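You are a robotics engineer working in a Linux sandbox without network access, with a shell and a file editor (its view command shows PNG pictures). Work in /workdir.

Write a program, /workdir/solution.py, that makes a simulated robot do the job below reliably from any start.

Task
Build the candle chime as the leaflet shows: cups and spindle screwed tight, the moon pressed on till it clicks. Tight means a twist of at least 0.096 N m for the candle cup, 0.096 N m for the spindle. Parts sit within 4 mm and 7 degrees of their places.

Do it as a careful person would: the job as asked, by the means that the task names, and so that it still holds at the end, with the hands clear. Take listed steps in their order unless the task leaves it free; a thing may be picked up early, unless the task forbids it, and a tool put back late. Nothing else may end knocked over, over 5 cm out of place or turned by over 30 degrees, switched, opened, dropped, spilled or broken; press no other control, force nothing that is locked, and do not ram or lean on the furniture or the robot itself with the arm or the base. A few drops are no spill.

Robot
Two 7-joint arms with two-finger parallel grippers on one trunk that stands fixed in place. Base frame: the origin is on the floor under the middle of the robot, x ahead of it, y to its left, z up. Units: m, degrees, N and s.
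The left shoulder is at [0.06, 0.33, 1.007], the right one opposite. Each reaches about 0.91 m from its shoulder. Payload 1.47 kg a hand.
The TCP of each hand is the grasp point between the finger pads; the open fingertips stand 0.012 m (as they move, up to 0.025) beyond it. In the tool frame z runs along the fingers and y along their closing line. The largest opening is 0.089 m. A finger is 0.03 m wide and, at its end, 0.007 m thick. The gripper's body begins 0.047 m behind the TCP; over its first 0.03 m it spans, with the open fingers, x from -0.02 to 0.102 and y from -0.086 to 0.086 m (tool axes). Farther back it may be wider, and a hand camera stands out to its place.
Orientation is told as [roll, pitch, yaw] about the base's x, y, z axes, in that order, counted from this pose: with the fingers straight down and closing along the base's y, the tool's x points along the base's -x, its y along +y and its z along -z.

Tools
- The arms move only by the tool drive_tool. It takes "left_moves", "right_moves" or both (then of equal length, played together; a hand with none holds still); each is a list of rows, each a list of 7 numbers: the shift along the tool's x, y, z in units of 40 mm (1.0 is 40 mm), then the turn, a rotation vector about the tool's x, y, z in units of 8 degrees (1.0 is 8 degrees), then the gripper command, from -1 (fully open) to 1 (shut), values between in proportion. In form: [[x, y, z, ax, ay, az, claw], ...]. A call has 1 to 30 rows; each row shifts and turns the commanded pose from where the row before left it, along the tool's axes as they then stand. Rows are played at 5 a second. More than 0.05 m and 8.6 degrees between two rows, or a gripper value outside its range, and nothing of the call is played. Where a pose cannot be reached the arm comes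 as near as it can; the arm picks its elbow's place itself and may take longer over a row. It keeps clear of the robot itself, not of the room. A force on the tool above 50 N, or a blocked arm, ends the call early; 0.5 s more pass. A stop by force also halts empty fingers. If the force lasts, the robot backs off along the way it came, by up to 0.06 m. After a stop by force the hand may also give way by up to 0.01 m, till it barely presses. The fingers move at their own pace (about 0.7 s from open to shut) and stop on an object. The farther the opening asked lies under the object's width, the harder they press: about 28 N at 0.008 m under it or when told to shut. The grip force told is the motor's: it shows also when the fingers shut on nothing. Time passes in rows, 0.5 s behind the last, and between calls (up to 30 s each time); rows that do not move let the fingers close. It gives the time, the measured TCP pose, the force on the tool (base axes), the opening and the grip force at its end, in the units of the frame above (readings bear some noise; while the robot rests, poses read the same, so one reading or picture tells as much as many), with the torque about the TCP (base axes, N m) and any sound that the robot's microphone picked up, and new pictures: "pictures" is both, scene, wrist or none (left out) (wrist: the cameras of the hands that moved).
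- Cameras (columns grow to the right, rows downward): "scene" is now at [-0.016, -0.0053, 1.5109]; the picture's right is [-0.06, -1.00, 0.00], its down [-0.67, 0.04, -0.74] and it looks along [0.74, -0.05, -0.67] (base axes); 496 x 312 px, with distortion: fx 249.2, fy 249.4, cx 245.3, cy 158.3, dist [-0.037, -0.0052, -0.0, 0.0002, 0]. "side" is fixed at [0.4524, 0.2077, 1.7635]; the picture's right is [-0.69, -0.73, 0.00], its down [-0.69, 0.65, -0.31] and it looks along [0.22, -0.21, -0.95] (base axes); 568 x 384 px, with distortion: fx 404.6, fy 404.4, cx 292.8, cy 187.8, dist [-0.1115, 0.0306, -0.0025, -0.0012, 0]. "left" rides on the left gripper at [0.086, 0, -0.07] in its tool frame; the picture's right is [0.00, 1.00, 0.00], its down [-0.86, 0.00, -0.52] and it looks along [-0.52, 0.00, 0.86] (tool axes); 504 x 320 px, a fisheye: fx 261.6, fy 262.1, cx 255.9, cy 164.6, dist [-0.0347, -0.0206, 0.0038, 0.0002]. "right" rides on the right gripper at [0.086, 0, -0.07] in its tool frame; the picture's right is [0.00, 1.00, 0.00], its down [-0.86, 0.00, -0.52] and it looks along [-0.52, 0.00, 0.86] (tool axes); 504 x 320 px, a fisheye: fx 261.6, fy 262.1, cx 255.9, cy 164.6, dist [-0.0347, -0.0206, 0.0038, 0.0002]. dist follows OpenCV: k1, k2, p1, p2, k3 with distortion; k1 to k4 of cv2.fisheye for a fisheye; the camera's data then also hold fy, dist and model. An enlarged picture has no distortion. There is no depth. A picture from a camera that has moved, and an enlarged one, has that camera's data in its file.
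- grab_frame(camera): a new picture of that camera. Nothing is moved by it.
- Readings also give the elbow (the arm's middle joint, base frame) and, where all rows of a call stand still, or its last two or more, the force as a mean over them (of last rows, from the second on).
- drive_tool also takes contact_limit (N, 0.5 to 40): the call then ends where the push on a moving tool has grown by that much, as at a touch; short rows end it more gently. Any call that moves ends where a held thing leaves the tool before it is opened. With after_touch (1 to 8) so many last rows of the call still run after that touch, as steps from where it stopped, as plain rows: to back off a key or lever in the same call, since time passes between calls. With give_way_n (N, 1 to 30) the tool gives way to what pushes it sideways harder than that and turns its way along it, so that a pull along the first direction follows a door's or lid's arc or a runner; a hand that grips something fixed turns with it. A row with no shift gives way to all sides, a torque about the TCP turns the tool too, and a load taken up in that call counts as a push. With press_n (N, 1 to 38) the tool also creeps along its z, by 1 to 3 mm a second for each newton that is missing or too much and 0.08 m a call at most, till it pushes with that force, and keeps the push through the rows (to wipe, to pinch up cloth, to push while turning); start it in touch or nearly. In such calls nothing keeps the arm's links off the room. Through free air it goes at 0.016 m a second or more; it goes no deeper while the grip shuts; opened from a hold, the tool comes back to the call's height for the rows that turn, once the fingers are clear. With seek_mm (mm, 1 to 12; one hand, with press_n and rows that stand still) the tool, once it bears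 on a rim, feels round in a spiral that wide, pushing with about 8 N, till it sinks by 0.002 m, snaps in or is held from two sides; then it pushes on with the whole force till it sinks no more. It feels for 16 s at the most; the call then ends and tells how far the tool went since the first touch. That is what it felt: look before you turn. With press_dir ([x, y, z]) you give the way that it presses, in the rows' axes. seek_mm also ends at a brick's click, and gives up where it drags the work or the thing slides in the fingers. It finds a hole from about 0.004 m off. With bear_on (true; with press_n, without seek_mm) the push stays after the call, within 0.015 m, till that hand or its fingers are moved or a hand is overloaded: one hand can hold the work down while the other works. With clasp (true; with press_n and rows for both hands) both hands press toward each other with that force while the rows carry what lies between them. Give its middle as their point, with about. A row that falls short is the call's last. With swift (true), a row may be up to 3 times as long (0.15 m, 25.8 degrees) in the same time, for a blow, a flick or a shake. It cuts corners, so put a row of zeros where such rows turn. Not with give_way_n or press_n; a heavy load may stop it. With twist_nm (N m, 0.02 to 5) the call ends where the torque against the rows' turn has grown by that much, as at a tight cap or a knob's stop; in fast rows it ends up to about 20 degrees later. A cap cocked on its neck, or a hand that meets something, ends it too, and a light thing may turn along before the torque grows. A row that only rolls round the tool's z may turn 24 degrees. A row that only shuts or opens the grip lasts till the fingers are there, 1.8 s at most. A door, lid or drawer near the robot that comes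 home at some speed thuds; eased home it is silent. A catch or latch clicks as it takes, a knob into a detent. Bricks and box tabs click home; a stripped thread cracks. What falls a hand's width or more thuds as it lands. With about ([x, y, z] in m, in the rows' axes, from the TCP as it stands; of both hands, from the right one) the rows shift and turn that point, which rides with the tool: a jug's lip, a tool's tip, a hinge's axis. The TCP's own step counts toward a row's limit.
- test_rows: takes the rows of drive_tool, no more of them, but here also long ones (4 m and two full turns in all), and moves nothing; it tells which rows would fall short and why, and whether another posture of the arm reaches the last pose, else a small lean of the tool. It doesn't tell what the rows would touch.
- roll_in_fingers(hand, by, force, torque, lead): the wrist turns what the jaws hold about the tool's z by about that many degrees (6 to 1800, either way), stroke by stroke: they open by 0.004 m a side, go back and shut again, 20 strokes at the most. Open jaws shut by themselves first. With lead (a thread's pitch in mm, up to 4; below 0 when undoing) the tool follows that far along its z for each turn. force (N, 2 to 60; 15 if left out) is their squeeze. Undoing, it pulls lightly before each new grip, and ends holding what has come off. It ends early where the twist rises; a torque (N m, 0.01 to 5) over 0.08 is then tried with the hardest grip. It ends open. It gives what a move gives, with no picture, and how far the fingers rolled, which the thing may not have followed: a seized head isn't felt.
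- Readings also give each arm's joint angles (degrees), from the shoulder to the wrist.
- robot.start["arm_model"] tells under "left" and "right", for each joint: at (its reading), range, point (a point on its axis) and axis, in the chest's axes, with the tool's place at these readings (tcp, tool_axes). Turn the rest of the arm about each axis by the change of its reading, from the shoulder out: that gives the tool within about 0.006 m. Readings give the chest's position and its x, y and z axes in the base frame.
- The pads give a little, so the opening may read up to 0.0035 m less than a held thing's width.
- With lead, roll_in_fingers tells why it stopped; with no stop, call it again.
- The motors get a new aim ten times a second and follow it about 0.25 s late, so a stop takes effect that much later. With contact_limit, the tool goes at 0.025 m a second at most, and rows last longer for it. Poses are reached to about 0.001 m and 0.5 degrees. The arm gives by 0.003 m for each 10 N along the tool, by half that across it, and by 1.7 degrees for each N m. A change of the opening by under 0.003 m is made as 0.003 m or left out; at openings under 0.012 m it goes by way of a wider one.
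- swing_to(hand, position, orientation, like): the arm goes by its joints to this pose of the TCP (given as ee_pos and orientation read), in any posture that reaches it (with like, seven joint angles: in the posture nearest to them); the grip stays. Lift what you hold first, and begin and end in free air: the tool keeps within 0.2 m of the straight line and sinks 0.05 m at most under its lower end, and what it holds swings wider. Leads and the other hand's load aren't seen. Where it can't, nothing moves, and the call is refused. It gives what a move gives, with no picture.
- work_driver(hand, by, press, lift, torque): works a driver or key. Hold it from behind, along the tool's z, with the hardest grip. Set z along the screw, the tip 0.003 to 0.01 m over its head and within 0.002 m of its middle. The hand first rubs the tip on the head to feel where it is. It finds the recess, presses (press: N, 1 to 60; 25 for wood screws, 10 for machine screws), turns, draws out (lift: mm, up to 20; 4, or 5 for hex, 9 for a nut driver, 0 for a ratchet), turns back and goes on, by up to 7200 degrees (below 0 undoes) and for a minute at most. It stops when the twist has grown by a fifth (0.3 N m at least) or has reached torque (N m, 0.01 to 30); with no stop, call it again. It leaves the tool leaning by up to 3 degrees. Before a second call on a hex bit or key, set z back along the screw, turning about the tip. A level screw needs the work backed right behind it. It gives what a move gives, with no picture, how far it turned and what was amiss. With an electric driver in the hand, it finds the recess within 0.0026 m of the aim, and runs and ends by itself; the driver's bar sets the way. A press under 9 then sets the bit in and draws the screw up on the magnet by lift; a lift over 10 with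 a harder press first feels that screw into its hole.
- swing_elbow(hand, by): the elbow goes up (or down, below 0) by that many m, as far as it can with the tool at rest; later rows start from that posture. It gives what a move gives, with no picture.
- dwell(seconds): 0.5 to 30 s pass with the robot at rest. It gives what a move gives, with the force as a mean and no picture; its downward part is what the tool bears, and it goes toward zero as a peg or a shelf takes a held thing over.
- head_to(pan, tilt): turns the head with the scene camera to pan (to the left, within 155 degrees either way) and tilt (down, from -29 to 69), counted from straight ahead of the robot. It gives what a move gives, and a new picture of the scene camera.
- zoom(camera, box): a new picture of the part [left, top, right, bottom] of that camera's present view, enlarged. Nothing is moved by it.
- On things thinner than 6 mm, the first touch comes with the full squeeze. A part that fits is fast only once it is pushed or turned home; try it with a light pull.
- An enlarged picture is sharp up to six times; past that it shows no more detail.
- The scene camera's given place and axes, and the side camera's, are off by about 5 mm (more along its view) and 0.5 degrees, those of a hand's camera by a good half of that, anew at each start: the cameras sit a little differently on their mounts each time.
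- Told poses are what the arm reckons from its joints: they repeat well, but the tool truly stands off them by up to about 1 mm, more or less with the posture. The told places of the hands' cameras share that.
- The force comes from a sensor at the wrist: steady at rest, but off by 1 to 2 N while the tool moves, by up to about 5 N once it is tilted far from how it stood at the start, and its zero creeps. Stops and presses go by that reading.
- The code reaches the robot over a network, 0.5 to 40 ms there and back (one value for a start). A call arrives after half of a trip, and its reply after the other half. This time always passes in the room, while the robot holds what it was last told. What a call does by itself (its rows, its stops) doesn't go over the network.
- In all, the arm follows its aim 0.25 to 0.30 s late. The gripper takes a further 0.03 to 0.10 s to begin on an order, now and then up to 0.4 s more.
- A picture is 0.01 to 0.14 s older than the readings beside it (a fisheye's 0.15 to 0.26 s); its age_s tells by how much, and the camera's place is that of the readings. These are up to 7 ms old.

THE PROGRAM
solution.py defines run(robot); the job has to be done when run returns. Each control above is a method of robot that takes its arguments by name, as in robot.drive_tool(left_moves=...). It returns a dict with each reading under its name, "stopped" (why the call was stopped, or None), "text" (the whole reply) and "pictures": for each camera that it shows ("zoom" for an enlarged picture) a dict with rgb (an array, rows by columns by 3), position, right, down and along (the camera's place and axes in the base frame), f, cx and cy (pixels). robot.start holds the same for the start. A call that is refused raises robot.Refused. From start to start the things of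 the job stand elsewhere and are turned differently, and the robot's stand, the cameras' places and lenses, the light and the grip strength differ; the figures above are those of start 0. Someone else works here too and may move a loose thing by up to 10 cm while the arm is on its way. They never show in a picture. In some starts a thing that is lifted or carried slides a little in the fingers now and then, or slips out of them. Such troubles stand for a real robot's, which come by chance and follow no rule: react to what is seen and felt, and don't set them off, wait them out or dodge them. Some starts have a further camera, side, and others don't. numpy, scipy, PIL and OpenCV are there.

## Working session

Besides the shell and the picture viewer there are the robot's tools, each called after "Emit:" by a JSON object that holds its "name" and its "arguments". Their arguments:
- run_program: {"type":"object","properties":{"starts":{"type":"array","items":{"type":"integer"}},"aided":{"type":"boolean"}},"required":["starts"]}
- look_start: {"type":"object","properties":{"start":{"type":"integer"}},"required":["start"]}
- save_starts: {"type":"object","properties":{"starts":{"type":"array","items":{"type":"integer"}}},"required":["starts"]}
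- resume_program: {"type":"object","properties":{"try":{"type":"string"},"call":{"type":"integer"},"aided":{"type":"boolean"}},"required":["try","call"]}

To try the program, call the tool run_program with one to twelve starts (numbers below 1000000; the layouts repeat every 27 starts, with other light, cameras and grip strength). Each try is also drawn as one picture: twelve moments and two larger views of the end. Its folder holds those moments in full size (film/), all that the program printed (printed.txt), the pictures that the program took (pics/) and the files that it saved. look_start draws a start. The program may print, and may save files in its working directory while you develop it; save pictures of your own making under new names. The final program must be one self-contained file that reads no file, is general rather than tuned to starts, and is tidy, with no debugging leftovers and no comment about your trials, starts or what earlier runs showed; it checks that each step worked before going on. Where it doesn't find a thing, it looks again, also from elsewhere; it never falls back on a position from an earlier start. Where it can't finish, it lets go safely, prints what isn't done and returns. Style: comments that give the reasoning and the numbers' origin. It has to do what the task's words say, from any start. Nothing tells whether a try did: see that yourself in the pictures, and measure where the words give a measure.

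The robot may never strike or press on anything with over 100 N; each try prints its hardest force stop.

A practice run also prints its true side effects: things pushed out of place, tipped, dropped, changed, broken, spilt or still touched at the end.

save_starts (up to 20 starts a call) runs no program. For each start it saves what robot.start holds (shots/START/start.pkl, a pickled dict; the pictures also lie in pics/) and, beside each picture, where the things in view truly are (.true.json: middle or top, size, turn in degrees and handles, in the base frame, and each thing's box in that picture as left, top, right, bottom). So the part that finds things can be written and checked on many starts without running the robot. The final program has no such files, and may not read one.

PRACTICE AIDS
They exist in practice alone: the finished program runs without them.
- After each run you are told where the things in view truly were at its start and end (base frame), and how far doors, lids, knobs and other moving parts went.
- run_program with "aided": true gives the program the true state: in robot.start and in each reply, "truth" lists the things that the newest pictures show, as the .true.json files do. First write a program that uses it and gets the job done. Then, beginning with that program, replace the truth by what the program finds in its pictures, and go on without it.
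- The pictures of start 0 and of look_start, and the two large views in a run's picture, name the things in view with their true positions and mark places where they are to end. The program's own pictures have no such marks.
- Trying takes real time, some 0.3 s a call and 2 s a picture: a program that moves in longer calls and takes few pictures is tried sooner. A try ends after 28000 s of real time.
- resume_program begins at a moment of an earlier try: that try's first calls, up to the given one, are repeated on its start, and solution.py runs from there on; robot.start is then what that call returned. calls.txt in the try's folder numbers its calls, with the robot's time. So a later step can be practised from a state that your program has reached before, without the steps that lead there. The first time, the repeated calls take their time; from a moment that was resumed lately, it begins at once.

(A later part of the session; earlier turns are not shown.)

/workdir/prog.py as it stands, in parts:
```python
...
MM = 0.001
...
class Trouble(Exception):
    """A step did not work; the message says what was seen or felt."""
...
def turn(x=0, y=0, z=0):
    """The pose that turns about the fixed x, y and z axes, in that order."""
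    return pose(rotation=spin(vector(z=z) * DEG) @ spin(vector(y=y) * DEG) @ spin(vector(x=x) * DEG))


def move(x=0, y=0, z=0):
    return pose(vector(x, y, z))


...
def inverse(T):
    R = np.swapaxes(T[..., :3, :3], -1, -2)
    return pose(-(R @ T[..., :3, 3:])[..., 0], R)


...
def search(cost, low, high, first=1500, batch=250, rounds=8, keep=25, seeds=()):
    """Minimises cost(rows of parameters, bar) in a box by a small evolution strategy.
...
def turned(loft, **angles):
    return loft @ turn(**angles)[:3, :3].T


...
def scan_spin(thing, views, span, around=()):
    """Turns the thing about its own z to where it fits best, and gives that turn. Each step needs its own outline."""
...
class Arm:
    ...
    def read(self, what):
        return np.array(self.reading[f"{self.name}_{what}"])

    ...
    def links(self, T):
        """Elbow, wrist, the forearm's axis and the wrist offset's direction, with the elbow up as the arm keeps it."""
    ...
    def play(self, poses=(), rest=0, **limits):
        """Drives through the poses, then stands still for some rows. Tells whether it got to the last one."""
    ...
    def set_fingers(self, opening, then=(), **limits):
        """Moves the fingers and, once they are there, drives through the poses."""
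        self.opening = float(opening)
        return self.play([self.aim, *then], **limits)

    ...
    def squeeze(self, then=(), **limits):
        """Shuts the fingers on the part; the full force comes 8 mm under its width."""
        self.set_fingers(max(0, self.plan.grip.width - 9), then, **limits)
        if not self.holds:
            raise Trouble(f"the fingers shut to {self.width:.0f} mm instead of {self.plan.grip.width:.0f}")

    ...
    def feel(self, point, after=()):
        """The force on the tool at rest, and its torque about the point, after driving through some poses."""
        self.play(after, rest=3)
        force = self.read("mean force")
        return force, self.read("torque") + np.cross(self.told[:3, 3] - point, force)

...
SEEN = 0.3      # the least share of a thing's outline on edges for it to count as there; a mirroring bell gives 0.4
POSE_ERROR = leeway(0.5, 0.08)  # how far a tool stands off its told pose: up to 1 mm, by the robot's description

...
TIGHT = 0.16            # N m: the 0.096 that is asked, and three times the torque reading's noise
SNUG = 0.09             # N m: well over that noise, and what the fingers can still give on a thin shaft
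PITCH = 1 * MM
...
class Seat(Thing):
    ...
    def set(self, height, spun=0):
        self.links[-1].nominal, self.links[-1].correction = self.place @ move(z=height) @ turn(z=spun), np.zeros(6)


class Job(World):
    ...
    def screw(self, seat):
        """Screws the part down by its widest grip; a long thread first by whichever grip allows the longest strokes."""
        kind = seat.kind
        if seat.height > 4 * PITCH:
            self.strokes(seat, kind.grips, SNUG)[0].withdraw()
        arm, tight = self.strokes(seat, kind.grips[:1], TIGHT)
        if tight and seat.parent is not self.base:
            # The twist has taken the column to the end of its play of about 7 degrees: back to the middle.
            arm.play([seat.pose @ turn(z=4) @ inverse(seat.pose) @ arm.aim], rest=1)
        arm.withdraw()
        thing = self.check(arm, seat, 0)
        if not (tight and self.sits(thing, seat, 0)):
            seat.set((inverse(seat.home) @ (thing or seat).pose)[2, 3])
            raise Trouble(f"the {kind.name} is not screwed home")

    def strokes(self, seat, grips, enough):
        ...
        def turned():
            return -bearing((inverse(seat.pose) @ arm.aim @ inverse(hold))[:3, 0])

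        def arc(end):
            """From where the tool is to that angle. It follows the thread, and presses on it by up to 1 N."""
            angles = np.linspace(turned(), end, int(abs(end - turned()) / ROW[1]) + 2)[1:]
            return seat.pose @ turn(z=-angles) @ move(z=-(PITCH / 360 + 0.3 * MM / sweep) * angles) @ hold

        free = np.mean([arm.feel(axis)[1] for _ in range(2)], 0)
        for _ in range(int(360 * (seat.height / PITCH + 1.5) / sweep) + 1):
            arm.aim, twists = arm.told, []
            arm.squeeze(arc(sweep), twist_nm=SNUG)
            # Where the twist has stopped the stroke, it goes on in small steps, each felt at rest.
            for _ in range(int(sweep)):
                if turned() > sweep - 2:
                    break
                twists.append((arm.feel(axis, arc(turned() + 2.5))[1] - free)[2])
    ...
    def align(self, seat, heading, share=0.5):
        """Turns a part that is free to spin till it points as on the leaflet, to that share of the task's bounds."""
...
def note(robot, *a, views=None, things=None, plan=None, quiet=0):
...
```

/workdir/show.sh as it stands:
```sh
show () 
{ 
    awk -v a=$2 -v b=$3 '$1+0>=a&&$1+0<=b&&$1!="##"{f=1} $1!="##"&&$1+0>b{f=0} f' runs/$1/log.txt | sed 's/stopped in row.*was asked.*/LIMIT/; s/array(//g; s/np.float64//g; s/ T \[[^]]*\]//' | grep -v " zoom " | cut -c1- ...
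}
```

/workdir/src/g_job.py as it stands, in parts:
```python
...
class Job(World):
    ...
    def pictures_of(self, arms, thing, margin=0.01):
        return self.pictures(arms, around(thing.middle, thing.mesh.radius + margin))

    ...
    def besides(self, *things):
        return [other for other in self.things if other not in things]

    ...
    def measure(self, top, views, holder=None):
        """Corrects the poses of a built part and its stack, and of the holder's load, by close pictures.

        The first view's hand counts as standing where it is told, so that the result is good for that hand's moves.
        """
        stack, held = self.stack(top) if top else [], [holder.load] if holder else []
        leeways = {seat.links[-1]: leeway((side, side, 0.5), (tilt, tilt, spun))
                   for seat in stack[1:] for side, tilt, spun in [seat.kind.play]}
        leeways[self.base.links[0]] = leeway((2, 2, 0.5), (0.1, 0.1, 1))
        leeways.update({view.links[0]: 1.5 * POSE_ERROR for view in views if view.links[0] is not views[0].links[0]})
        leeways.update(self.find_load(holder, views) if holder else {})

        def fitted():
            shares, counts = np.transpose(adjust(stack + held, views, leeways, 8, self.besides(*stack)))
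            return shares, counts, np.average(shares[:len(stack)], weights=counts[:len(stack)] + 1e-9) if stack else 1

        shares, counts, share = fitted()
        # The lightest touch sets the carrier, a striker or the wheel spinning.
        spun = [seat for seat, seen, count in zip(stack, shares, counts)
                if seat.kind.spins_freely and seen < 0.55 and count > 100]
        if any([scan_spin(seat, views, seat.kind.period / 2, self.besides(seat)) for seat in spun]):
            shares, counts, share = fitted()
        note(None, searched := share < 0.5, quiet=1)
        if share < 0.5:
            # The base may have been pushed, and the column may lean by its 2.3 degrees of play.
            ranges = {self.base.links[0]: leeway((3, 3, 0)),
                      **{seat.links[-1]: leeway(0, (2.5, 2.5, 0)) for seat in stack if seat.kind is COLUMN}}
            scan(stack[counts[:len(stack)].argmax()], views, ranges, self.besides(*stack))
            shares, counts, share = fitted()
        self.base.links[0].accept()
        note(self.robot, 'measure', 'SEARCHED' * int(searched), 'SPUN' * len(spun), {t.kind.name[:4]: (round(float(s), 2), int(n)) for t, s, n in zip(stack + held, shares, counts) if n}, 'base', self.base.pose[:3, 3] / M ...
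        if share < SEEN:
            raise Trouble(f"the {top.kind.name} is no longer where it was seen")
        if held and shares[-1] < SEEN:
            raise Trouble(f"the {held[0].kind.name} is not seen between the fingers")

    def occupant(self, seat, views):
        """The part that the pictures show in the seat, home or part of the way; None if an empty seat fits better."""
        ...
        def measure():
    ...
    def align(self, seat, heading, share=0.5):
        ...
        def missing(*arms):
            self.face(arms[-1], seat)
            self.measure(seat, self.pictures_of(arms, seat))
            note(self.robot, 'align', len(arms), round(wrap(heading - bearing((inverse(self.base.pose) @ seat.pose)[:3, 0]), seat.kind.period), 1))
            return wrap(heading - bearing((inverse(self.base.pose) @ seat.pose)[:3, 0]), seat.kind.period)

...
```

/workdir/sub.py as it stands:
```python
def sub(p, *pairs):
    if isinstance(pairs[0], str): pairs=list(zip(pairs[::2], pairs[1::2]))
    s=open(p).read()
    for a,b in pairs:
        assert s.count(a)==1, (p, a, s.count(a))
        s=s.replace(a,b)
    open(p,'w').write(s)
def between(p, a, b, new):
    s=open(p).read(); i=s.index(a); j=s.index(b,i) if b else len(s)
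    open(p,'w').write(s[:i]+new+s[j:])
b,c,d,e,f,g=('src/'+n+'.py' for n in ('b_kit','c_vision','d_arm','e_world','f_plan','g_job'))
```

View /workdir/o.png

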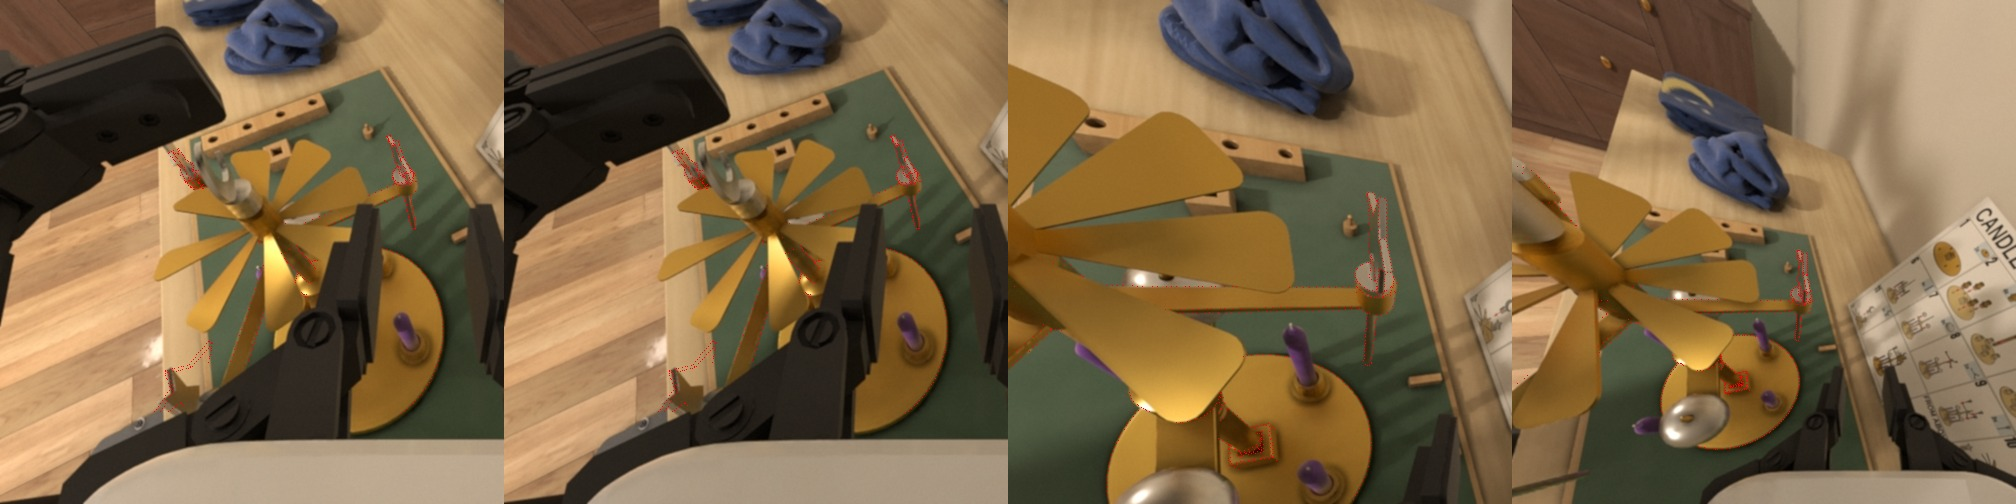

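```bash
cd /workdir; cat > ed5.py <<'EOF'
from sub import *
sub(g, '''        if any([scan_spin(seat, views, seat.kind.period / 2, self.besides(seat)) for seat in spun]):
            shares, counts, share = fitted()
''', '''        for seat in spun:
            seat.links[-1].correction = np.zeros(6)     # a fit at the wrong spin has left it askew
            scan_spin(seat, views, seat.kind.period / 2, self.besides(seat))
        if spun:
            shares, counts, share = fitted()
''', '''            raise Trouble(f"the {held[0].kind.name} is not seen between the fingers")
''', '''            raise Trouble(f"the {held[0].kind.name} is not seen between the fingers")
        return dict(zip(stack, shares))
''', '''        The first view's hand counts as standing where it is told, so that the result is good for that hand's moves.
''', '''        The first view's hand counts as standing where it is told, so that the result is good for that hand's moves.
        Gives, for each part of the stack, the share of its outline that is seen.
''', '''            self.measure(seat, self.pictures_of(arms, seat))
            note(self.robot, 'align', len(arms),''', '''            if self.measure(seat, self.pictures_of(arms, seat))[seat] < CLEARLY_SEEN:
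                raise Trouble(f"the {seat.kind.name} is not seen clearly")
            note(self.robot, 'align', len(arms),''')
sub(e, "POSE_ERROR =", "CLEARLY_SEEN = 0.5      # a true fit gives 0.6 to 0.9, a part's pose that is some mm off 0.45 at most\nPOSE_ERROR =")
EOF
python3 ed5.py; grep -n "0\.5\b" src/g_job.py | head -20; grep -h -B1 "## align" runs/02[57]_*/log.txt | grep measure | grep -o "'\(stri\|star\|vane\|moon\)': ([0-9.]*" | sort | uniq -c | awk '{print $2,$3,$1}' | tr '\n' ' '; . ./show.sh; echo; show 027_start27 455 530 200 | cut -c1-220 | grep -v "^## stroke" | tail -90
```

```text
108:            if free_to_spin and (best is None or share < 0.5):
113:            if mm and most > 0.5:
127:        leeways = {seat.links[-1]: leeway((side, side, 0.5), (tilt, tilt, spun))
129:        leeways[self.base.links[0]] = leeway((2, 2, 0.5), (0.1, 0.1, 1))
146:        note(None, searched := share < 0.5, quiet=1)
147:        if share < 0.5:
204:        ends = path_of(np.full((1, 3), 0.5))[0][0, [0, -1]]
399:            bottom = last - 1.5 * MM * (last < (kind.short + 0.5) * MM)
502:    def align(self, seat, heading, share=0.5):
'moon': (0.67 1 'moon': (0.77 3 'moon': (0.78 1 'moon': (0.79 4 'moon': (0.8 1 'moon': (0.81 1 'moon': (0.82 2 'moon': (0.85 1 'star': (0.6 1 'star': (0.63 1 'star': (0.65 1 'star': (0.67 2 'star': (0.68 2 'star': (0.7 2 'star': (0.71 2 'star': (0.72 3 'star': (0.73 6 'star': (0.74 4 'star': (0.75 5 'star': (0.76 3 'star': (0.77 4 'star': (0.78 13 'star': (0.79 9 'star': (0.8 7 'star': (0.81 4 'star': (0.82 4 'star': (0.83 2 'star': (0.85 4 'star': (0.86 1 'star': (0.87 1 'star': (0.88 1 'stri': (0.13 1 'stri': (0.23 1 'stri': (0.25 2 'stri': (0.29 1 'stri': (0.34 2 'stri': (0.36 1 'stri': (0.39 1 'stri': (0.4 1 'stri': (0.41 1 'stri': (0.42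 1 'stri': (0.44 1 'stri': (0.45 1 'stri': (0.49 1 'stri': (0.5 1 'stri': (0.51 1 'stri': (0.55 1 'stri': (0.59 1 'stri': (0.6 2 'stri': (0.62 1 'stri': (0.63 1 'stri': (0.66 2 'stri': (0.68 2 'stri': (0.69 1 'stri': (0.7 3 'stri': (0.71 1 'stri': (0.72 3 'stri': (0.73 4 'stri': (0.74 4 'stri': (0.75 7 'stri': (0.76 7 'stri': (0.77 10 'stri': (0.78 2 'stri': (0.79 5 'stri': (0.8 4 'stri': (0.81 3 'stri': (0.83 1 'vane': (0.77 1 'vane': (0.79 2 'vane': (0.81 2 'vane': (0.82 4 'vane': (0.83 1 'vane': (0.84 2 
455 t 1005.1 r 5 {'twist_nm': 0.09} p [0.6855, -0.0515, 0.9122] F [0.5, 0.7, 0.2] w 0.0236 j [17, 29, -1, 100, 80, 37, 70]  
456 t 1007.0 r 5  p [0.6913, -0.0528, 0.9126] F [-0.3, 0.4, 0.1] w 0.0401 j [10, 45, -1, 74, 59, 70, 69]  
457 t 1009.1 r 5 {'twist_nm': 0.09} p [0.6865, -0.0518, 0.9123] F [-1.5, 0.3, 2.3] w 0.0239 j [16, 30, 0, 100, 78, 38, 71]  
458 t 1011.1 r 5  p [0.692, -0.0534, 0.9111] F [-0.2, 0.2, -0.1] w 0.0395 j [9, 45, -1, 73, 58, 70, 69]  
459 t 1013.0 r 5 {'twist_nm': 0.09} p [0.6859, -0.0521, 0.9117] F [0.5, 0.3, 0.2] w 0.0239 j [16, 29, 1, 100, 78, 37, 71]  
460 t 1014.9 r 5  p [0.6921, -0.0532, 0.9124] F [-0.3, 0.0, 0.2] w 0.0395 j [9, 45, 0, 74, 58, 70, 69]  
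461 t 1016.8 r 5 {'twist_nm': 0.09} p [0.6859, -0.0524, 0.9133] F [-0.1, 0.5, 2.2] w 0.0236 j [15, 29, 2, 100, 78, 37, 71]  
462 t 1018.7 r 5  p [0.6915, -0.0534, 0.9124] F [-0.7, 0.4, 0.3] w 0.0401 j [10, 45, -1, 74, 59, 70, 68]  
463 t 1020.1 r 5 {'twist_nm': 0.09} p [0.6915, -0.0539, 0.9124] F [-0.9, -0.4, 0.4] w 0.0236 j [10, 43, -1, 76, 60, 68, 69] stopped in row 3 (right hand): the torque grew by the amount asked; the comm
464 t 1021.4 r 4  p [0.6906, -0.0524, 0.9125] F [-0.58, 0.32, 0.14] w 0.0236 j [10, 42, -1, 79, 61, 65, 69]  
## twist 5 -0.06
465 t 1022.8 r 4  p [0.6903, -0.0527, 0.9125] F [-0.1, 0.18, 0.11] w 0.0236 j [11, 40, -1, 82, 63, 62, 69]  
## twist 7 -0.025
466 t 1024.1 r 4  p [0.69, -0.0528, 0.9124] F [-0.49, 0.24, 0.04] w 0.0236 j [11, 38, -1, 85, 64, 60, 70]  
## twist 10 -0.049
467 t 1025.2 r 3 {'twist_nm': 0.09} p [0.6865, -0.0519, 0.9125] F [-0.5, 0.5, 0.0] w 0.0236 j [16, 29, 1, 100, 78, 37, 72]  
468 t 1026.9 r 5  p [0.6916, -0.0529, 0.9128] F [-0.3, 0.4, 0.2] w 0.0395 j [9, 45, 0, 74, 58, 70, 69]  
469 t 1029.3 r 5 {'twist_nm': 0.09} p [0.6861, -0.0523, 0.9124] F [0.2, 0.4, 1.9] w 0.0236 j [15, 29, 2, 100, 78, 37, 71]  
470 t 1031.0 r 5  p [0.692, -0.0533, 0.9123] F [-0.4, 0.3, 0.0] w 0.0401 j [8, 45, 1, 73, 57, 70, 69]  
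471 t 1033.2 r 5 {'twist_nm': 0.09} p [0.688, -0.0526, 0.9121] F [-0.4, -0.2, 0.1] w 0.0236 j [12, 32, 2, 96, 72, 44, 71] stopped in row 5 (right hand): the torque grew by the amount asked; the comman
472 t 1034.5 r 4  p [0.6877, -0.0522, 0.9121] F [-0.51, 0.65, -0.05] w 0.0236 j [13, 31, 2, 98, 74, 41, 71]  
## twist 26 -0.041
473 t 1035.8 r 4  p [0.6866, -0.0523, 0.912] F [-0.31, 0.64, 0.09] w 0.0236 j [14, 30, 3, 99, 76, 38, 71]  
## twist 28 0.0
474 t 1037.8 r 5  p [0.6919, -0.0535, 0.9116] F [-0.4, 0.3, 0.1] w 0.0405 j [8, 45, 2, 74, 57, 69, 69]  
475 t 1039.6 r 5 {'twist_nm': 0.09} p [0.6861, -0.0525, 0.9118] F [-0.8, 0.1, 0.4] w 0.0239 j [13, 29, 4, 100, 77, 36, 71]  
476 t 1041.3 r 5  p [0.6917, -0.0535, 0.912] F [-0.2, 0.7, 0.2] w 0.0395 j [7, 45, 3, 74, 56, 69, 70]  
477 t 1043.7 r 5 {'twist_nm': 0.09} p [0.6865, -0.052, 0.9118] F [-0.9, 0.5, 0.0] w 0.0236 j [13, 30, 5, 100, 77, 36, 72]  
478 t 1045.5 r 5  p [0.6921, -0.0536, 0.9124] F [-0.4, 0.4, -0.5] w 0.0405 j [7, 45, 4, 74, 56, 69, 69]  
479 t 1047.5 r 5 {'twist_nm': 0.09} p [0.686, -0.0523, 0.9123] F [-0.3, -0.1, 0.2] w 0.0236 j [12, 29, 5, 100, 76, 35, 72]  
480 t 1049.3 r 5  p [0.6917, -0.0529, 0.9114] F [0.0, 0.1, -0.1] w 0.0401 j [8, 45, 2, 74, 57, 69, 70]  
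481 t 1051.2 r 5 {'twist_nm': 0.09} p [0.6866, -0.0526, 0.9124] F [0.1, 0.5, -0.1] w 0.0236 j [13, 29, 4, 100, 77, 36, 71]  
482 t 1053.0 r 5  p [0.6921, -0.0532, 0.9128] F [-0.4, 0.8, 0.0] w 0.0395 j [7, 45, 3, 74, 56, 69, 70]  
483 t 1055.1 r 5 {'twist_nm': 0.09} p [0.6862, -0.0526, 0.9124] F [-0.6, 0.0, 2.3] w 0.0236 j [12, 29, 5, 100, 78, 36, 70]  
484 t 1056.8 r 5  p [0.6915, -0.0533, 0.9124] F [-0.4, 0.5, -0.2] w 0.0401 j [7, 45, 4, 74, 56, 69, 70]  
485 t 1059.3 r 5 {'twist_nm': 0.09} p [0.6864, -0.0518, 0.9119] F [-0.3, 0.4, 1.9] w 0.0239 j [12, 29, 6, 100, 77, 35, 71]  
486 t 1061.0 r 5  p [0.6921, -0.0529, 0.9115] F [-0.3, 0.6, -0.1] w 0.0391 j [6, 45, 4, 74, 56, 68, 69]  
487 t 1063.5 r 5 {'twist_nm': 0.09} p [0.6866, -0.0524, 0.9118] F [-0.4, 0.2, 0.1] w 0.0239 j [13, 29, 4, 100, 77, 36, 72]  
488 t 1065.3 r 5  p [0.6915, -0.0538, 0.9118] F [0.1, 1.0, -0.2] w 0.0395 j [7, 45, 3, 74, 56, 69, 70]  
489 t 1068.4 r 5 {'twist_nm': 0.09} p [0.6867, -0.052, 0.9129] F [-2.9, 0.3, 2.2] w 0.0236 j [12, 30, 5, 100, 76, 36, 72]  
490 t 1070.2 r 5  p [0.6921, -0.0535, 0.9121] F [-0.3, 0.6, 0.1] w 0.0401 j [7, 45, 4, 74, 56, 69, 70]  
491 t 1072.3 r 5 {'twist_nm': 0.09} p [0.6866, -0.0523, 0.9118] F [-0.9, 0.1, 0.2] w 0.0232 j [12, 30, 6, 100, 77, 36, 71]  
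492 t 1074.0 r 5  p [0.6926, -0.0526, 0.9121] F [-0.6, 0.5, -0.3] w 0.0395 j [6, 45, 4, 73, 55, 69, 70]  
493 t 1075.5 r 5 {'twist_nm': 0.09} p [0.6921, -0.0532, 0.9116] F [-0.5, -0.4, 0.2] w 0.0232 j [6, 43, 5, 78, 58, 65, 70] stopped in row 3 (right hand): the torque grew by the amount asked; the comman
494 t 1077.6 r 4  p [0.6898, -0.0536, 0.9119] F [0.26, 1.02, -0.01] w 0.0232 j [7, 40, 5, 82, 59, 62, 70]  
## twist 6 -0.022
495 t 1078.9 r 4  p [0.6892, -0.0534, 0.9116] F [0.81, 0.62, -0.32] w 0.0232 j [7, 39, 5, 84, 60, 59, 70]  
## twist 8 -0.057
496 t 1080.2 r 4  p [0.6892, -0.0531, 0.9116] F [-0.08, -0.19, 0.26] w 0.0232 j [8, 38, 5, 87, 62, 56, 70]  
## twist 11 -0.045
497 t 1081.4 r 3 {'twist_nm': 0.09} p [0.6856, -0.0524, 0.9117] F [0.1, -0.1, 0.5] w 0.0232 j [11, 29, 7, 100, 76, 35, 71]  
498 t 1083.1 r 5  p [0.6912, -0.0527, 0.9145] F [-0.7, 1.0, 1.2] w 0.0395 j [6, 45, 5, 74, 55, 68, 70]  
499 t 1086.4 r 10  p [0.6938, -0.0971, 0.945] F [-0.63, 0.56, -0.29] w 0.0395 j [2, 42, 4, 73, 53, 74, 70]  
## measure   {'base': (0.78, 624), 'colu': (0.76, 375), 'bell': (0.75, 671), 'spin': (0.69, 308)} base [690.13 -41.75 748.74] -0.3 ('lean', [ 0.2, -0.1])) obs [[ 0.2, -0.3, -0.1])]
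## check spindle 0.84 evidence 131 [0.03 0.14 3.33] [-1.15 -0.23 -0.  ]
503 t 1090.8 l 13  p [0.641, 0.0385, 0.9481] F [0.01, -0.63, 0.06] w 0.0304 j [23, 26, -3, 92, 30, 51, -4]  
504 t 1094.2 r 13  p [0.6147, -0.0787, 0.9817] F [-0.27, 0.11, -0.17] w 0.0395 j [10, 19, 6, 97, 32, 58, 33]  
## measure   {'base': (0.94, 460), 'colu': (0.73, 26), 'bell': (0.64, 460), 'spin': (0.78, 616)} base [691.19 -42.22 749.1 ] -0.8 ('lean', [-0.1,  0.1])) obs [[ 0.1,  0.8, -0.1])]
## check spindle 0.78 evidence 165 [ 0.19 -0.08  1.21] [ 0.1  -0.11  0.  ]
## TROUBLE the spindle is not screwed home
508 t 1097.9 l 10  p [0.5894, 0.3963, 1.0466] F [0.0, -0.1, -0.3] w 0.0304 j [9, 11, -18, 91, 4, 78, -10]  
509 t 1100.3 r 9  p [0.5895, -0.3963, 1.0486] F [-0.7, -0.7, -0.1] w 0.0401 j [-4, 11, -4, 90, 1, 79, -8]  
513 t 1102.5 l 7  p [0.6471, 0.3241, 1.119] F [0.12, -0.43, 0.0] w 0.0304 j [15, 0, -14, 104, -2, 48, 5]  
515 t 1104.1 l 4  p [0.5897, 0.3959, 1.0475] F [0.0, -0.3, -0.1] w 0.0304 j [9, 11, -18, 90, 3, 79, -9]  
516 swing_to {'hand': 'left', 'position': [0.59, 0.39576000000000006, 1.047], 'orientation': [0, 0, 180], 'like': [-8, 20, 0, 85, 0, 75, -8]} 1105.1 [4, 11, -13, 90, 2, 79, -8] [0.5899, 0.3956, 1.0467
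517 t 1107.9 l 11  p [0.6218, 0.1054, 1.1383] F [0.0, -0.6, 0.01] w 0.0304 j [23, 14, 0, 76, -5, 74, 26]  
519 t 1110.1 l 8  p [0.5888, 0.3953, 1.0471] F [0.0, -0.6, 0.4] w 0.0304 j [3, 11, -11, 90, 2, 79, -8]  
520 t 1112.0 r 6  p [0.6266, -0.341, 1.141] F [-0.73, -0.73, 0.2] w 0.0395 j [-1, 6, -2, 86, 4, 72, -3]  
522 t 1114.8 r 10  p [0.6258, -0.0875, 1.1447] F [-0.76, -0.72, 0.01] w 0.0401 j [17, 16, 9, 72, -4, 75, 28]  
524 t 1117.2 r 9  p [0.5905, -0.3959, 1.0465] F [-0.8, -0.7, 0.3] w 0.0401 j [-4, 11, -3, 90, 1, 79, -8]  
## plan spindle right w 24 cost 4.6 lean 55 head [94. 64.] centre [ 0.   0.  10.4] op 38
525 t 1130.5 r 1  p [0.5898, -0.3958, 1.0462] F [-0.74, -0.94, 0.12] w 0.0369 j [-4, 11, -3, 91, 1, 78, -8]  
526 t 1134.5 r 17  p [0.6962, -0.0992, 0.944] F [-0.38, 0.53, 0.15] w 0.0369 j [-9, 44, 21, 74, 44, 68, -106]  
## measure   {'base': (0.91, 324), 'colu': (0.98, 6), 'spin': (0.75, 672)} base [690.55 -41.6  749.14] -0.9 ('lean', [0.2, 0.1])) obs [[0., 0., 0.])]
529 t 1135.6 r 1  p [0.6954, -0.0908, 0.941] F [-0.4, 0.1, 0.1] w 0.0369 j [-8, 46, 21, 72, 43, 69, -106]  
530 t 1138.6 r 12 {'contact_limit': 5} p [0.6915, -0.0519, 0.9144] F [-0.6, 0.6, 0.2] w 0.0369 j [-5, 48, 22, 74, 44, 64, -107]  
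```

```bash
cd /workdir; . ./show.sh; show 027_start27 345 432 200 | grep "^##" | cut -c1-150 | awk '/stroke|twist/{printf "%s %s %s %s; ", $2,$3,$4,$5; next}{print ""; print}'; echo; show 027_start27 525 600 200 | grep "^##" | cut -c1-150 | awk '/stroke|twist/{printf "%s %s %s %s; ", $2,$3,$4,$5; next}{print ""; print}'| head -12; echo; grep -n "twist" runs/027_start27/log.txt | grep "##" | sed -n '14,24p'
```

```text
## measure   {'base': (0.86, 559), 'colu': (0.8, 312), 'bell': (0.75, 1049)} base [691.27 -42.51 748.76] -0.5 ('lean', [-0.2,  0.3])) ('held', [-0.1, 

## measure   {'base': (0.86, 570), 'colu': (0.76, 226), 'bell': (0.74, 1142)} base [691.02 -42.34 748.48] -0.6 ('lean', [0. , 0.2])) ('held', [ 0. ,  

## seated 0.0 0.1

## measure   {'base': (0.73, 893), 'colu': (0.44, 660)} base [690.89 -42.4  749.05] -0.9 ('lean', [-0.1,  0. ])) obs [[-1.2, -0.7, -0.3])]

## check bell bar 0.7 evidence 302 [-0.12 -0.14 -0.06] [-0.43 -0.11  0.83]

## ======== fit spindle t 820.5 wall 1084

## recognise spindle 0.23 [-0.   -0.02  1.  ] [-0.   -0.01  1.  ]

## refind spindle 0.76 [ 651.35 -302.36  806.22] tilt 0.9 yaw 0

## plan spindle right w 9.7 cost 0.1 lean 16 head [62.  8.] centre [ 0.   0.  61.5] op 24

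## refind spindle 0.76 [ 651.59 -300.56  809.55] tilt 0.3 yaw 0

## plan spindle right w 24 cost 0.8 lean 37 head [-94.  68.] centre [ 0.   0.  10.2] op 40

## refind spindle 0.73 [ 651.4  -300.8   808.57] tilt 0.2 yaw 0

## measure   {'base': (0.86, 409), 'colu': (0.71, 152), 'bell': (0.74, 661), 'spin': (0.81, 786)} base [690.52 -41.78 749.06] -0.8 ('lean', [ 0.1, -0.

## measure   {'base': (0.86, 425), 'colu': (0.7, 138), 'bell': (0.75, 579), 'spin': (0.81, 775)} base [690.57 -41.75 748.95] -0.6 ('lean', [ 0.1, -0.1

## seated 6.1 6.5

## measure   {'base': (0.82, 640), 'colu': (0.58, 297), 'bell': (0.65, 881)} base [690.51 -41.45 749.14] -0.4 ('lean', [ 0.5, -0.2])) obs [[-1.1, -1. 

## check spindle 0.74 evidence 164 [-1.05  0.66  6.83] [-0.01 -0.3   0.  ]

## ======== screw spindle t 880.1 wall 1150

## plan spindle right w 9.7 cost 1.5 lean 25 head [ 79. -31.] centre [ 0.  0. 60.] op 23

## measure   {'base': (0.97, 404), 'spin': (0.73, 460)} base [690.59 -42.07 749.35] -0.6 ('lean', [0.2, 0.1])) obs [[0., 0., 0.])]
twist 99 0.122 ; 
## plan spindle right w 24 cost 5.1 lean -53 head [ -86. -116.] centre [ 0.   0.  10.9] op 40

## measure   {'base': (0.78, 289), 'colu': (0.76, 212), 'spin': (0.69, 605)} base [690.8  -42.58 748.66] -0.4 ('lean', [ 0.1, -0. ])) obs [[0., 0., 0.
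stroke 30 z 0.8; stroke 30 z -0.1; stroke 30 z 0.3; stroke 30 z 1.8; stroke 30 z 0.7; twist 8 -0.046 ; twist 11 -0.039 ; twist 13 -0.041 ; stroke 30 z 0.6; twist 4 -0.027 ; twist 7 -0.039 ; twist 9 -0.02 ; stroke 30 z 0.1; stroke 30 z 0.4; 

## measure   {'base': (0.91, 324), 'colu': (0.98, 6), 'spin': (0.75, 672)} base [690.55 -41.6  749.14] -0.9 ('lean', [0.2, 0.1])) obs [[0., 0., 0.])]
stroke 30 z 2.3; twist 4 -0.004 ; twist 7 -0.01 ; twist 9 -0.035 ; stroke 30 z 1.3; twist 5 -0.023 ; twist 7 -0.031 ; twist 10 -0.019 ; stroke 30 z 1.7; stroke 30 z 1.9; stroke 30 z 1.0; stroke 30 z 0.9; stroke 30 z 1.5; stroke 30 z 0.6; stroke 30 z 1.0; stroke 30 z 0.7; stroke 30 z 1.3; stroke 30 z -0.2; stroke 30 z 1.7; stroke 30 z 0.9; twist 6 -0.044 ; twist 8 -0.039 ; twist 11 -0.006 ; stroke 30 z 2.2; stroke 30 z 0.8; stroke 30 z 0.2; stroke 30 z -1.2; twist 4 -0.055 ; twist 7 -0.045 ; twist 9 -0.028 ; stroke 30 z 1.2; twist 4 -0.078 ; twist 7 -0.012 ; twist 9 -0.015 ; stroke 30 z 0.4; stroke 30 z 0.2; twist 4 -0.041 ; twist 7 -0.009 ; twist 9 -0.031 ; stroke 30 z -0.4; 
317:## twist 136 0.138
319:## twist 138 0.151
321:## twist 141 0.149
323:## twist 143 0.149
325:## twist 146 0.195
404:## twist 108 0.108
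406:## twist 110 0.085
408:## twist 113 0.117
410:## twist 115 0.127
412:## twist 118 0.097
414:## twist 120 0.067
```

```bash
cd /workdir; grep -B8 -A2 "## twist 99 0.122" runs/027_start27/log.txt | cut -c1-250; python3 - <<'EOF'
import re,glob,numpy as np
# readings of the twist at the last step and the reading after the release
for f in sorted(glob.glob('runs/02[57]_*/log.txt')):
    L=open(f).read().split('\n'); out=[]
    for i,l in enumerate(L):
        if l.startswith('## twist') and float(l.split()[-1])>0.16 and not L[i+2].startswith('## twist'):
            g=lambda s: [float(x) for x in re.search(r' T \[([^]]*)\]',s)[1].split(',')]
            plan=[x for x in L[:i] if x.startswith('## plan')][-1]
            out.append('%s lean %s tw %s Tz %.2f -> %.2f'%(plan.split()[2],plan.split('lean')[1].split()[0],l.split()[-1],g(L[i-1])[2],g(L[i+1])[2]))
    print(f[5:16],'; '.join(out))
EOF
```

```text
393 zoom {'camera': 'right', 'box': [141, 43, 374, 276]}
## measure   {'base': (0.97, 404), 'spin': (0.73, 460)} base [690.59 -42.07 749.35] -0.6 ('lean', array([0.2, 0.1])) obs [array([0., 0., 0.])]
394 t 890.7 r 1  p [0.6865, -0.0698, 1.0002] F [-0.5, -0.3, 0.0] T [0.03, -0.09, -0.03] w 0.0228 j [0, 34, 24, 73, 10, 63, -64]  
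395 t 893.6 r 12 {'contact_limit': 5} p [0.69, -0.0498, 0.9561] F [-0.8, 0.3, -0.3] T [-0.01, -0.14, -0.05] w 0.0228 j [2, 38, 23, 75, 9, 57, -64]  
396 t 894.8 r 3  p [0.6899, -0.0502, 0.9568] F [-0.37, 0.02, -0.12] T [0.0, -0.07, -0.03] w 0.0228 j [2, 38, 23, 75, 9, 57, -64]  
397 t 895.9 r 3  p [0.6899, -0.0502, 0.9568] F [-0.38, 0.03, -0.16] T [0.01, -0.08, -0.03] w 0.0228 j [2, 38, 23, 75, 9, 57, -64]  
398 t 899.6 r 15 {'twist_nm': 0.09} p [0.6833, -0.039, 0.9566] F [-0.6, -1.1, 0.1] T [0.05, -0.11, 0.04] w 0.0101 j [40, 32, -13, 82, -15, 50, 54] stopped in row 14 (right hand): the torque grew by the amount asked; the commanded pose is now the meas
399 t 901.6 r 4  p [0.6834, -0.039, 0.9566] F [-1.0, -0.72, 0.02] T [0.1, -0.11, 0.08] w 0.0101 j [40, 33, -14, 81, -15, 51, 57]  
## twist 99 0.122
400 t 905.1 r 10  p [0.6611, -0.0305, 1.0068] F [-0.71, -0.81, -0.23] T [0.11, -0.09, 0.05] w 0.0228 j [42, 28, -14, 80, -15, 57, 57]  
## plan spindle right w 24 cost 5.1 lean -53 head [ -86. -116.] centre [ 0.   0.  10.9] op 40
025_start12 cup lean 19 tw 0.175 Tz 0.19 -> 0.01; cup lean 20 tw 0.166 Tz 0.22 -> 0.00; cup lean -0 tw 0.166 Tz 0.17 -> 0.00; cup lean 1 tw 0.176 Tz 0.16 -> -0.02; spindle lean -55 tw 0.185 Tz 0.27 -> 0.11
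025_start13 cup lean 17 tw 0.209 Tz 0.25 -> -0.01; cup lean 15 tw 0.295 Tz 0.29 -> -0.01; cup lean -0 tw 0.279 Tz 0.28 -> 0.00; cup lean -0 tw 0.163 Tz 0.16 -> 0.00; spindle lean 40 tw 0.188 Tz 0.13 -> -0.06
025_start3/ cup lean 22 tw 0.229 Tz 0.20 -> -0.02; cup lean 19 tw 0.167 Tz 0.19 -> 0.01; cup lean 12 tw 0.161 Tz 0.15 -> 0.01; cup lean 1 tw 0.173 Tz 0.19 -> 0.01; spindle lean 40 tw 0.172 Tz 0.20 -> 0.02
025_start4/ cup lean 23 tw 0.172 Tz 0.18 -> 0.01; cup lean 18 tw 0.364 Tz 0.36 -> 0.00; cup lean 10 tw 0.212 Tz 0.24 -> 0.02; spindle lean 26 tw 0.161 Tz 0.14 -> 0.02; spindle lean -43 tw 0.272 Tz 0.32 -> 0.06
027_start27 cup lean 22 tw 0.183 Tz 0.18 -> 0.01; cup lean 16 tw 0.161 Tz 0.14 -> -0.01; cup lean 9 tw 0.195 Tz 0.18 -> -0.04; cup lean 0 tw 0.174 Tz 0.18 -> 0.00; spindle lean 55 tw 0.189 Tz 0.12 -> -0.04
027_start28 cup lean 24 tw 0.243 Tz 0.24 -> 0.01; cup lean 19 tw 0.172 Tz 0.17 -> 0.00; cup lean 9 tw 0.182 Tz 0.16 -> -0.01; cup lean 0 tw 0.165 Tz 0.16 -> -0.01; spindle lean 38 tw 0.169 Tz 0.05 -> -0.11
027_start29 cup lean 18 tw 0.167 Tz 0.18 -> 0.01; cup lean 19 tw 0.169 Tz 0.20 -> 0.08; cup lean 0 tw 0.178 Tz 0.18 -> 0.00; cup lean 2 tw 0.171 Tz 0.17 -> 0.00; spindle lean 51 tw 0.162 Tz 0.19 -> 0.05
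027_start32 cup lean 22 tw 0.246 Tz 0.25 -> -0.01; cup lean 17 tw 0.206 Tz 0.24 -> 0.00; cup lean 12 tw 0.207 Tz 0.23 -> -0.01; cup lean 0 tw 0.161 Tz 0.18 -> 0.01; spindle lean 38 tw 0.213 Tz 0.32 -> 0.10
```

```bash
cd /workdir; cat > ed6.py <<'EOF'
from sub import *
between(g, "        free = np.mean([arm.feel(axis)[1] for _ in range(2)], 0)", "    def align(", '''        def twist(readings):
            return np.mean([arm.feel(axis)[1][2] for _ in range(readings)])

        def meets(free):
            """One stroke. Where a twist stops it, it goes on in small steps, each felt at rest, till that is enough."""
            arm.aim, twists = arm.told, []
            arm.squeeze(arc(sweep), twist_nm=SNUG)
            for _ in range(int(sweep)):
                if turned() > sweep - 2:
                    break
                twists.append(arm.feel(axis, arc(turned() + 2.5))[1][2] - free)
                note(self.robot, 'twist', round(turned()), round(twists[-1], 3))
                if twists[-1] > enough:
                    return True
                if len(twists) >= 3 and max(twists[-3:]) < SNUG / 2:
                    arm.play(arc(sweep), twist_nm=SNUG)
                    twists = []
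            return False

        free, left = twist(2), 360 * (seat.height / PITCH + 1.5)
        while left > 0:
            met = meets(free)
            if met:
                # The sensor's zero wanders with the posture, so the twist is read again, against the open hand.
                held = twist(3)
                arm.set_fingers(arm.plan.opening)
                held -= twist(3)
                note(self.robot, 'confirm', round(held, 3))
                if held > CONFIRMED * enough:
                    seat.set(0)
                    return arm, True
            note(self.robot, 'stroke', round(turned()), 'z', round((inverse(seat.home) @ arm.told @ inverse(hold))[2, 3] / MM, 1))
            left -= max(turned(), 30)
            seat.links[-1].nominal = seat.links[-1].nominal @ move(z=-np.clip(seat.height, 0, PITCH * turned() / 360))
            arm.set_fingers(arm.plan.opening, arc(0))
            free = twist(2) if met else free
        return arm, False

''')
sub(g, "            arm.play([seat.pose @ turn(z=4)", "            arm.squeeze([seat.pose @ turn(z=4)",
'''SNUG = 0.09 ''', '''CONFIRMED = 0.8         # of that, when read again as a mean: still twice its noise over the 0.096
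SNUG = 0.09 ''', '''over that noise, and what''', '''over the noise, and what''')
EOF
python3 ed6.py; . ./show.sh; show 027_start27 688 716 200 | cut -c1-260; echo; show 027_start27 850 860 200|cut -c1-200;echo;  show 027_start28 362 373 230|cut -c1-230; echo; show 027_start29 40 50 200 | cut -c1-200
```

```text
## measure   {'base': (0.78, 625), 'cup': (0.63, 862)} base [692.11 -42.2  748.28] -0.2 obs [[ 0.9, -0.7, -1.1])]
## check candle 0.74 evidence 157 [-0.16  0.15 -0.63] [-0.87 -0.67 -0.  ]
## ======== fit candle t 1412.3 wall 1896
## plan candle right w 12.3 cost 1.9 lean 76 head [68. 89.] centre [ 0.   0.  64.6] op 27
691 t 1426.0 l 13  p [0.5874, 0.3957, 1.0457] F [0.3, -0.4, -0.5] w 0.0213 j [2, 10, -11, 92, 2, 78, -8]  
692 t 1426.9 r 1  p [0.745, -0.1347, 0.8466] F [-0.92, 0.03, 0.27] w 0.0268 j [-18, 57, 35, 74, 25, 50, -12]  
693 t 1433.1 r 21  p [0.6119, 0.2223, 0.8358] F [-0.41, 0.73, 0.58] w 0.0268 j [-4, 94, 78, 90, 1, -18, -91]  
694 swing_elbow {'hand': 'right', 'by': 0.16808914075341497} 1435.6 [21, 74, 18, 69, -60, -39, 21] [0.6121, 0.2223, 0.8361] 
695 t 1436.8 r 3  p [0.612, 0.2223, 0.8359] F [-1.07, 0.25, 0.42] w 0.0268 j [21, 74, 18, 69, -60, -39, 21]  
## refind candle 0.77 [637.05 290.35 799.26] tilt 1.0 yaw 0
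697 t 1437.6 r 1  p [0.6125, 0.2306, 0.8299] F [-0.8, 0.4, -0.2] w 0.0268 j [22, 77, 19, 65, -60, -39, 21]  
698 t 1441.6 r 12 {'contact_limit': 5} p [0.6311, 0.2721, 0.8204] F [-0.7, 0.0, 0.0] w 0.0268 j [10, 100, 72, 63, -52, -10, -37]  the right forearm leant on something, up to 15 N
699 t 1443.0 r 1  p [0.6295, 0.2735, 0.8215] F [-1.58, 0.07, 0.64] w 0.012 j [10, 100, 72, 63, -52, -10, -38]  the right forearm leant on something, up to 15 N
700 t 1444.8 r 6  p [0.6304, 0.2729, 0.8503] F [-0.6, 0.3, 0.2] w 0.012 j [9, 94, 67, 66, -49, -12, -33]  the right forearm leant on something, up to 9 N
701 t 1448.8 l 13  p [0.7717, 0.0108, 0.9321] F [0.6, 0.1, 0.6] w 0.0213 j [9, 48, 10, 73, 70, 42, 7]  
702 t 1456.1 r 22  p [0.7357, -0.1032, 0.8788] F [-0.39, 0.75, 0.3] w 0.012 j [-36, 101, 93, 68, -28, 58, -82]  the right forearm leant on something, up to 20 N
703 swing_elbow {'hand': 'right', 'by': 0.15722820352466937} 1458.2 [-10, 61, 18, 66, 65, 72, -122] [0.7342, -0.1029, 0.8729] 
704 t 1459.4 r 3  p [0.7342, -0.1026, 0.8729] F [-0.89, 0.44, 0.65] w 0.012 j [-10, 61, 19, 66, 64, 72, -122]  
## no way right 60 None
## measure   {'base': (0.86, 460), 'cup': (0.68, 659), 'cand': (0.65, 543)} base [691.69 -42.32 749.81] -0.0 ('held', [-1.1,  0.1, -1.9,  0.5, -3.3,  0.4]), -0.0) obs [[-0.9, -0.5, -0. ])]
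708 t 1462.1 r 6  p [0.7333, -0.1027, 0.8617] F [-0.35, 0.32, 0.26] w 0.012 j [-11, 64, 20, 65, 66, 73, -125]  
## measure   {'base': (0.85, 461), 'cup': (0.67, 570), 'cand': (0.68, 502)} base [691.76 -42.3  750.04] -0.1 ('held', [-2.6, -0.3, -1.2,  0.3, -5.3,  1.1]), -0.0) obs [[-1.2, -0.4, -0.6])]
## TROUBLE the candle has slipped too far in the fingers
712 t 1466.2 l 12  p [0.5908, 0.3964, 1.0463] F [-0.2, -0.6, -0.3] w 0.0213 j [3, 12, -12, 90, 3, 79, -9]  
713 t 1477.7 r 30  p [0.6468, -0.1539, 0.8621] F [-1.3, -2.2, -0.1] w 0.012 j [88, 71, -70, 104, -6, 38, 96]  
714 t 1479.7 r 4  p [0.661, -0.1554, 0.8481] F [-1.2, -2.2, 0.6] w 0.012 j [86, 86, -72, 93, -8, 48, 106]  
715 swing_elbow {'hand': 'right', 'by': 0.13841181752757215} 1481.5 [54, 53, -22, 88, -68, 74, 135] [0.661, -0.154, 0.8479] 
716 t 1483.4 r 3  p [0.6611, -0.1572, 0.8486] F [-1.28, -2.3, 0.57] w 0.012 j [54, 53, -22, 89, -68, 74, 135]  

## measure   {'base': (0.76, 433), 'colu': (0.71, 289), 'bell': (0.52, 995)} base [690.8  -43.05 749.5 ] -0.3 ('lean', [ 0.1, -0.1])) obs [[-0.6,  0.7, -0.2])]
## check bell 0.57 evidence 180 [ 0.84 -0.33  1.1 ] [-0.82  1.39 -0.  ]
## ======== fit bell t 1734.0 wall 2292
852 t 1739.7 l 13  p [0.6733, 0.1002, 0.8139] F [0.45, -0.11, 0.15] w 0.0268 j [23, 41, -19, 101, 97, 59, -47]  
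## recognise bell 0.38 [-0.   -0.06  1.  ] [-0.   -0.06  1.  ]
## refind bell 0.72 [742.49 107.24 757.33] tilt 3.2 yaw 0
## plan bell left w 35.5 cost 1.3 lean -31 head [106. 100.] centre [0.  0.  6.2] op 51
854 t 1752.5 l 1  p [0.6733, 0.1002, 0.814] F [0.4, -0.03, 0.28] w 0.05 j [23, 41, -19, 101, 97, 59, -47]  
855 t 1756.1 l 15  p [0.735, 0.1307, 0.8269] F [0.36, -0.06, 0.17] w 0.05 j [32, 52, -34, 76, 62, 60, 83]  
## refind bell 0.4 [742.48 107.14 757.12] tilt 3.7 yaw 0
857 t 1757.3 l 1  p [0.7353, 0.1266, 0.82] F [0.7, 0.1, 0.4] w 0.05 j [32, 53, -34, 75, 63, 58, 83]  
858 t 1760.2 l 12 {'contact_limit': 5} p [0.7415, 0.1061, 0.7796] F [0.4, -0.1, 0.2] w 0.05 j [33, 59, -33, 71, 66, 56, 83]  
859 t 1761.1 l 1  p [0.7415, 0.1061, 0.7797] F [0.28, -0.13, 0.21] w 0.026 j [33, 59, -33, 71, 66, 56, 83]  
## TROUBLE the fingers shut to 26 mm instead of 36
860 t 1763.9 l 10  p [0.7333, 0.1299, 0.8279] F [0.3, -0.02, 0.16] w 0.05 j [33, 52, -35, 76, 63, 59, 83]  

362 t 812.4 r 10  p [0.6417, -0.2659, 0.8248] F [-0.52, 0.14, -0.03] w 0.0378 j [54, 41, -43, 103, -14, 45, 101]  
363 swing_elbow {'hand': 'right', 'by': 0.02204510919625635} 813.5 [40, 36, -27, 102, -29, 48, 110] [0.6416, -0.266, 0.8247] 
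364 t 814.6 r 3  p [0.6415, -0.2663, 0.8244] F [-0.61, 0.29, 0.03] w 0.0378 j [40, 36, -27, 102, -29, 48, 110]  
## refind spindle 0.7 [ 652.38 -299.82  809.08] tilt 0.0 yaw 0
## plan spindle right w 24 cost 0.9 lean 37 head [-65.  75.] centre [ 0.   0.  10.3] op 40
366 t 817.3 r 1  p [0.6416, -0.2663, 0.8245] F [-0.6, 0.28, 0.02] w 0.0403 j [40, 36, -27, 102, -29, 48, 110]  
367 t 818.7 r 4  p [0.637, -0.2668, 0.8245] F [-0.55, 0.19, -0.15] w 0.0403 j [41, 33, -28, 108, -34, 43, 108]  
## refind spindle 0.73 [ 652.39 -299.77  809.72] tilt 0.1 yaw 0
369 t 819.8 r 1  p [0.6395, -0.2718, 0.8186] F [-0.8, 0.3, -0.1] w 0.0403 j [40, 34, -28, 108, -33, 42, 107]  
370 t 822.7 r 12 {'contact_limit': 5} p [0.651, -0.2972, 0.7807] F [-0.6, 0.3, -0.1] w 0.0403 j [37, 39, -28, 106, -33, 36, 107]  
371 t 824.4 r 1  p [0.6509, -0.2972, 0.7809] F [-0.66, 0.18, 0.1] w 0.0237 j [37, 39, -28, 106, -33, 36, 107]  
372 t 825.5 r 3  p [0.6505, -0.2967, 0.7954] F [-0.5, -0.1, 0.0] w 0.0131 j [37, 37, -28, 107, -33, 38, 106] stopped in row 3 (right hand): the held thing left the tool; the commanded pose is now the measured one 
## TROUBLE the spindle has left the fingers
373 t 828.5 r 10  p [0.6361, -0.2667, 0.8393] F [-0.72, 0.25, 0.0] w 0.0403 j [41, 31, -28, 108, -33, 44, 106]  

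40 t 91.0 l 14  p [0.6679, 0.1357, 0.8384] F [0.07, -0.15, -0.58] w 0.0887 j [-2, 45, 18, 77, 14, 64, 39]  
## recognise cup 0.39 [0. 0. 1.] [0. 0. 1.]
## refind cup 0.81 [694.94 148.24 764.62] tilt 0.0 yaw 0
## plan cup left w 21 cost 0.2 lean 15 head [-100.   -6.] centre [ 0.   0.  24.7] op 37
42 t 94.8 l 1  p [0.6679, 0.1357, 0.8384] F [-0.03, -0.14, -0.3] w 0.0367 j [-2, 45, 18, 77, 14, 64, 39]  
43 t 99.6 l 21  p [0.699, 0.1697, 0.8425] F [-0.04, -0.25, -0.31] w 0.0367 j [-15, 51, 39, 74, -16, 63, -81]  
44 swing_elbow {'hand': 'left', 'by': 0.02076723374317191} 100.7 [-4, 46, 20, 74, 0, 62, -90] [0.6993, 0.17, 0.8428] 
45 t 101.8 l 3  p [0.699, 0.1697, 0.8425] F [0.0, -0.18, -0.23] w 0.0367 j [-4, 46, 20, 74, 0, 61, -90]  
## refind cup 0.58 [695.06 149.03 765.49] tilt 0.4 yaw 0
47 t 102.8 l 1  p [0.6982, 0.1677, 0.8364] F [-0.3, -0.2, -0.4] w 0.0367 j [-4, 47, 20, 74, 0, 61, -90]  
48 t 105.7 l 12 {'contact_limit': 5} p [0.6969, 0.1558, 0.7908] F [0.2, -0.1, -0.1] w 0.0367 j [-3, 51, 20, 76, -1, 56, -89]  
49 t 106.8 l 1  p [0.697, 0.1558, 0.7908] F [0.02, -0.08, -0.04] w 0.012 j [-3, 51, 20, 75, -1, 56, -89]  
## TROUBLE the fingers shut to 12 mm instead of 21
50 t 109.6 l 10  p [0.6992, 0.1699, 0.8442] F [-0.01, -0.33, -0.29] w 0.0367 j [-4, 47, 21, 73, 0, 63, -90]  
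```

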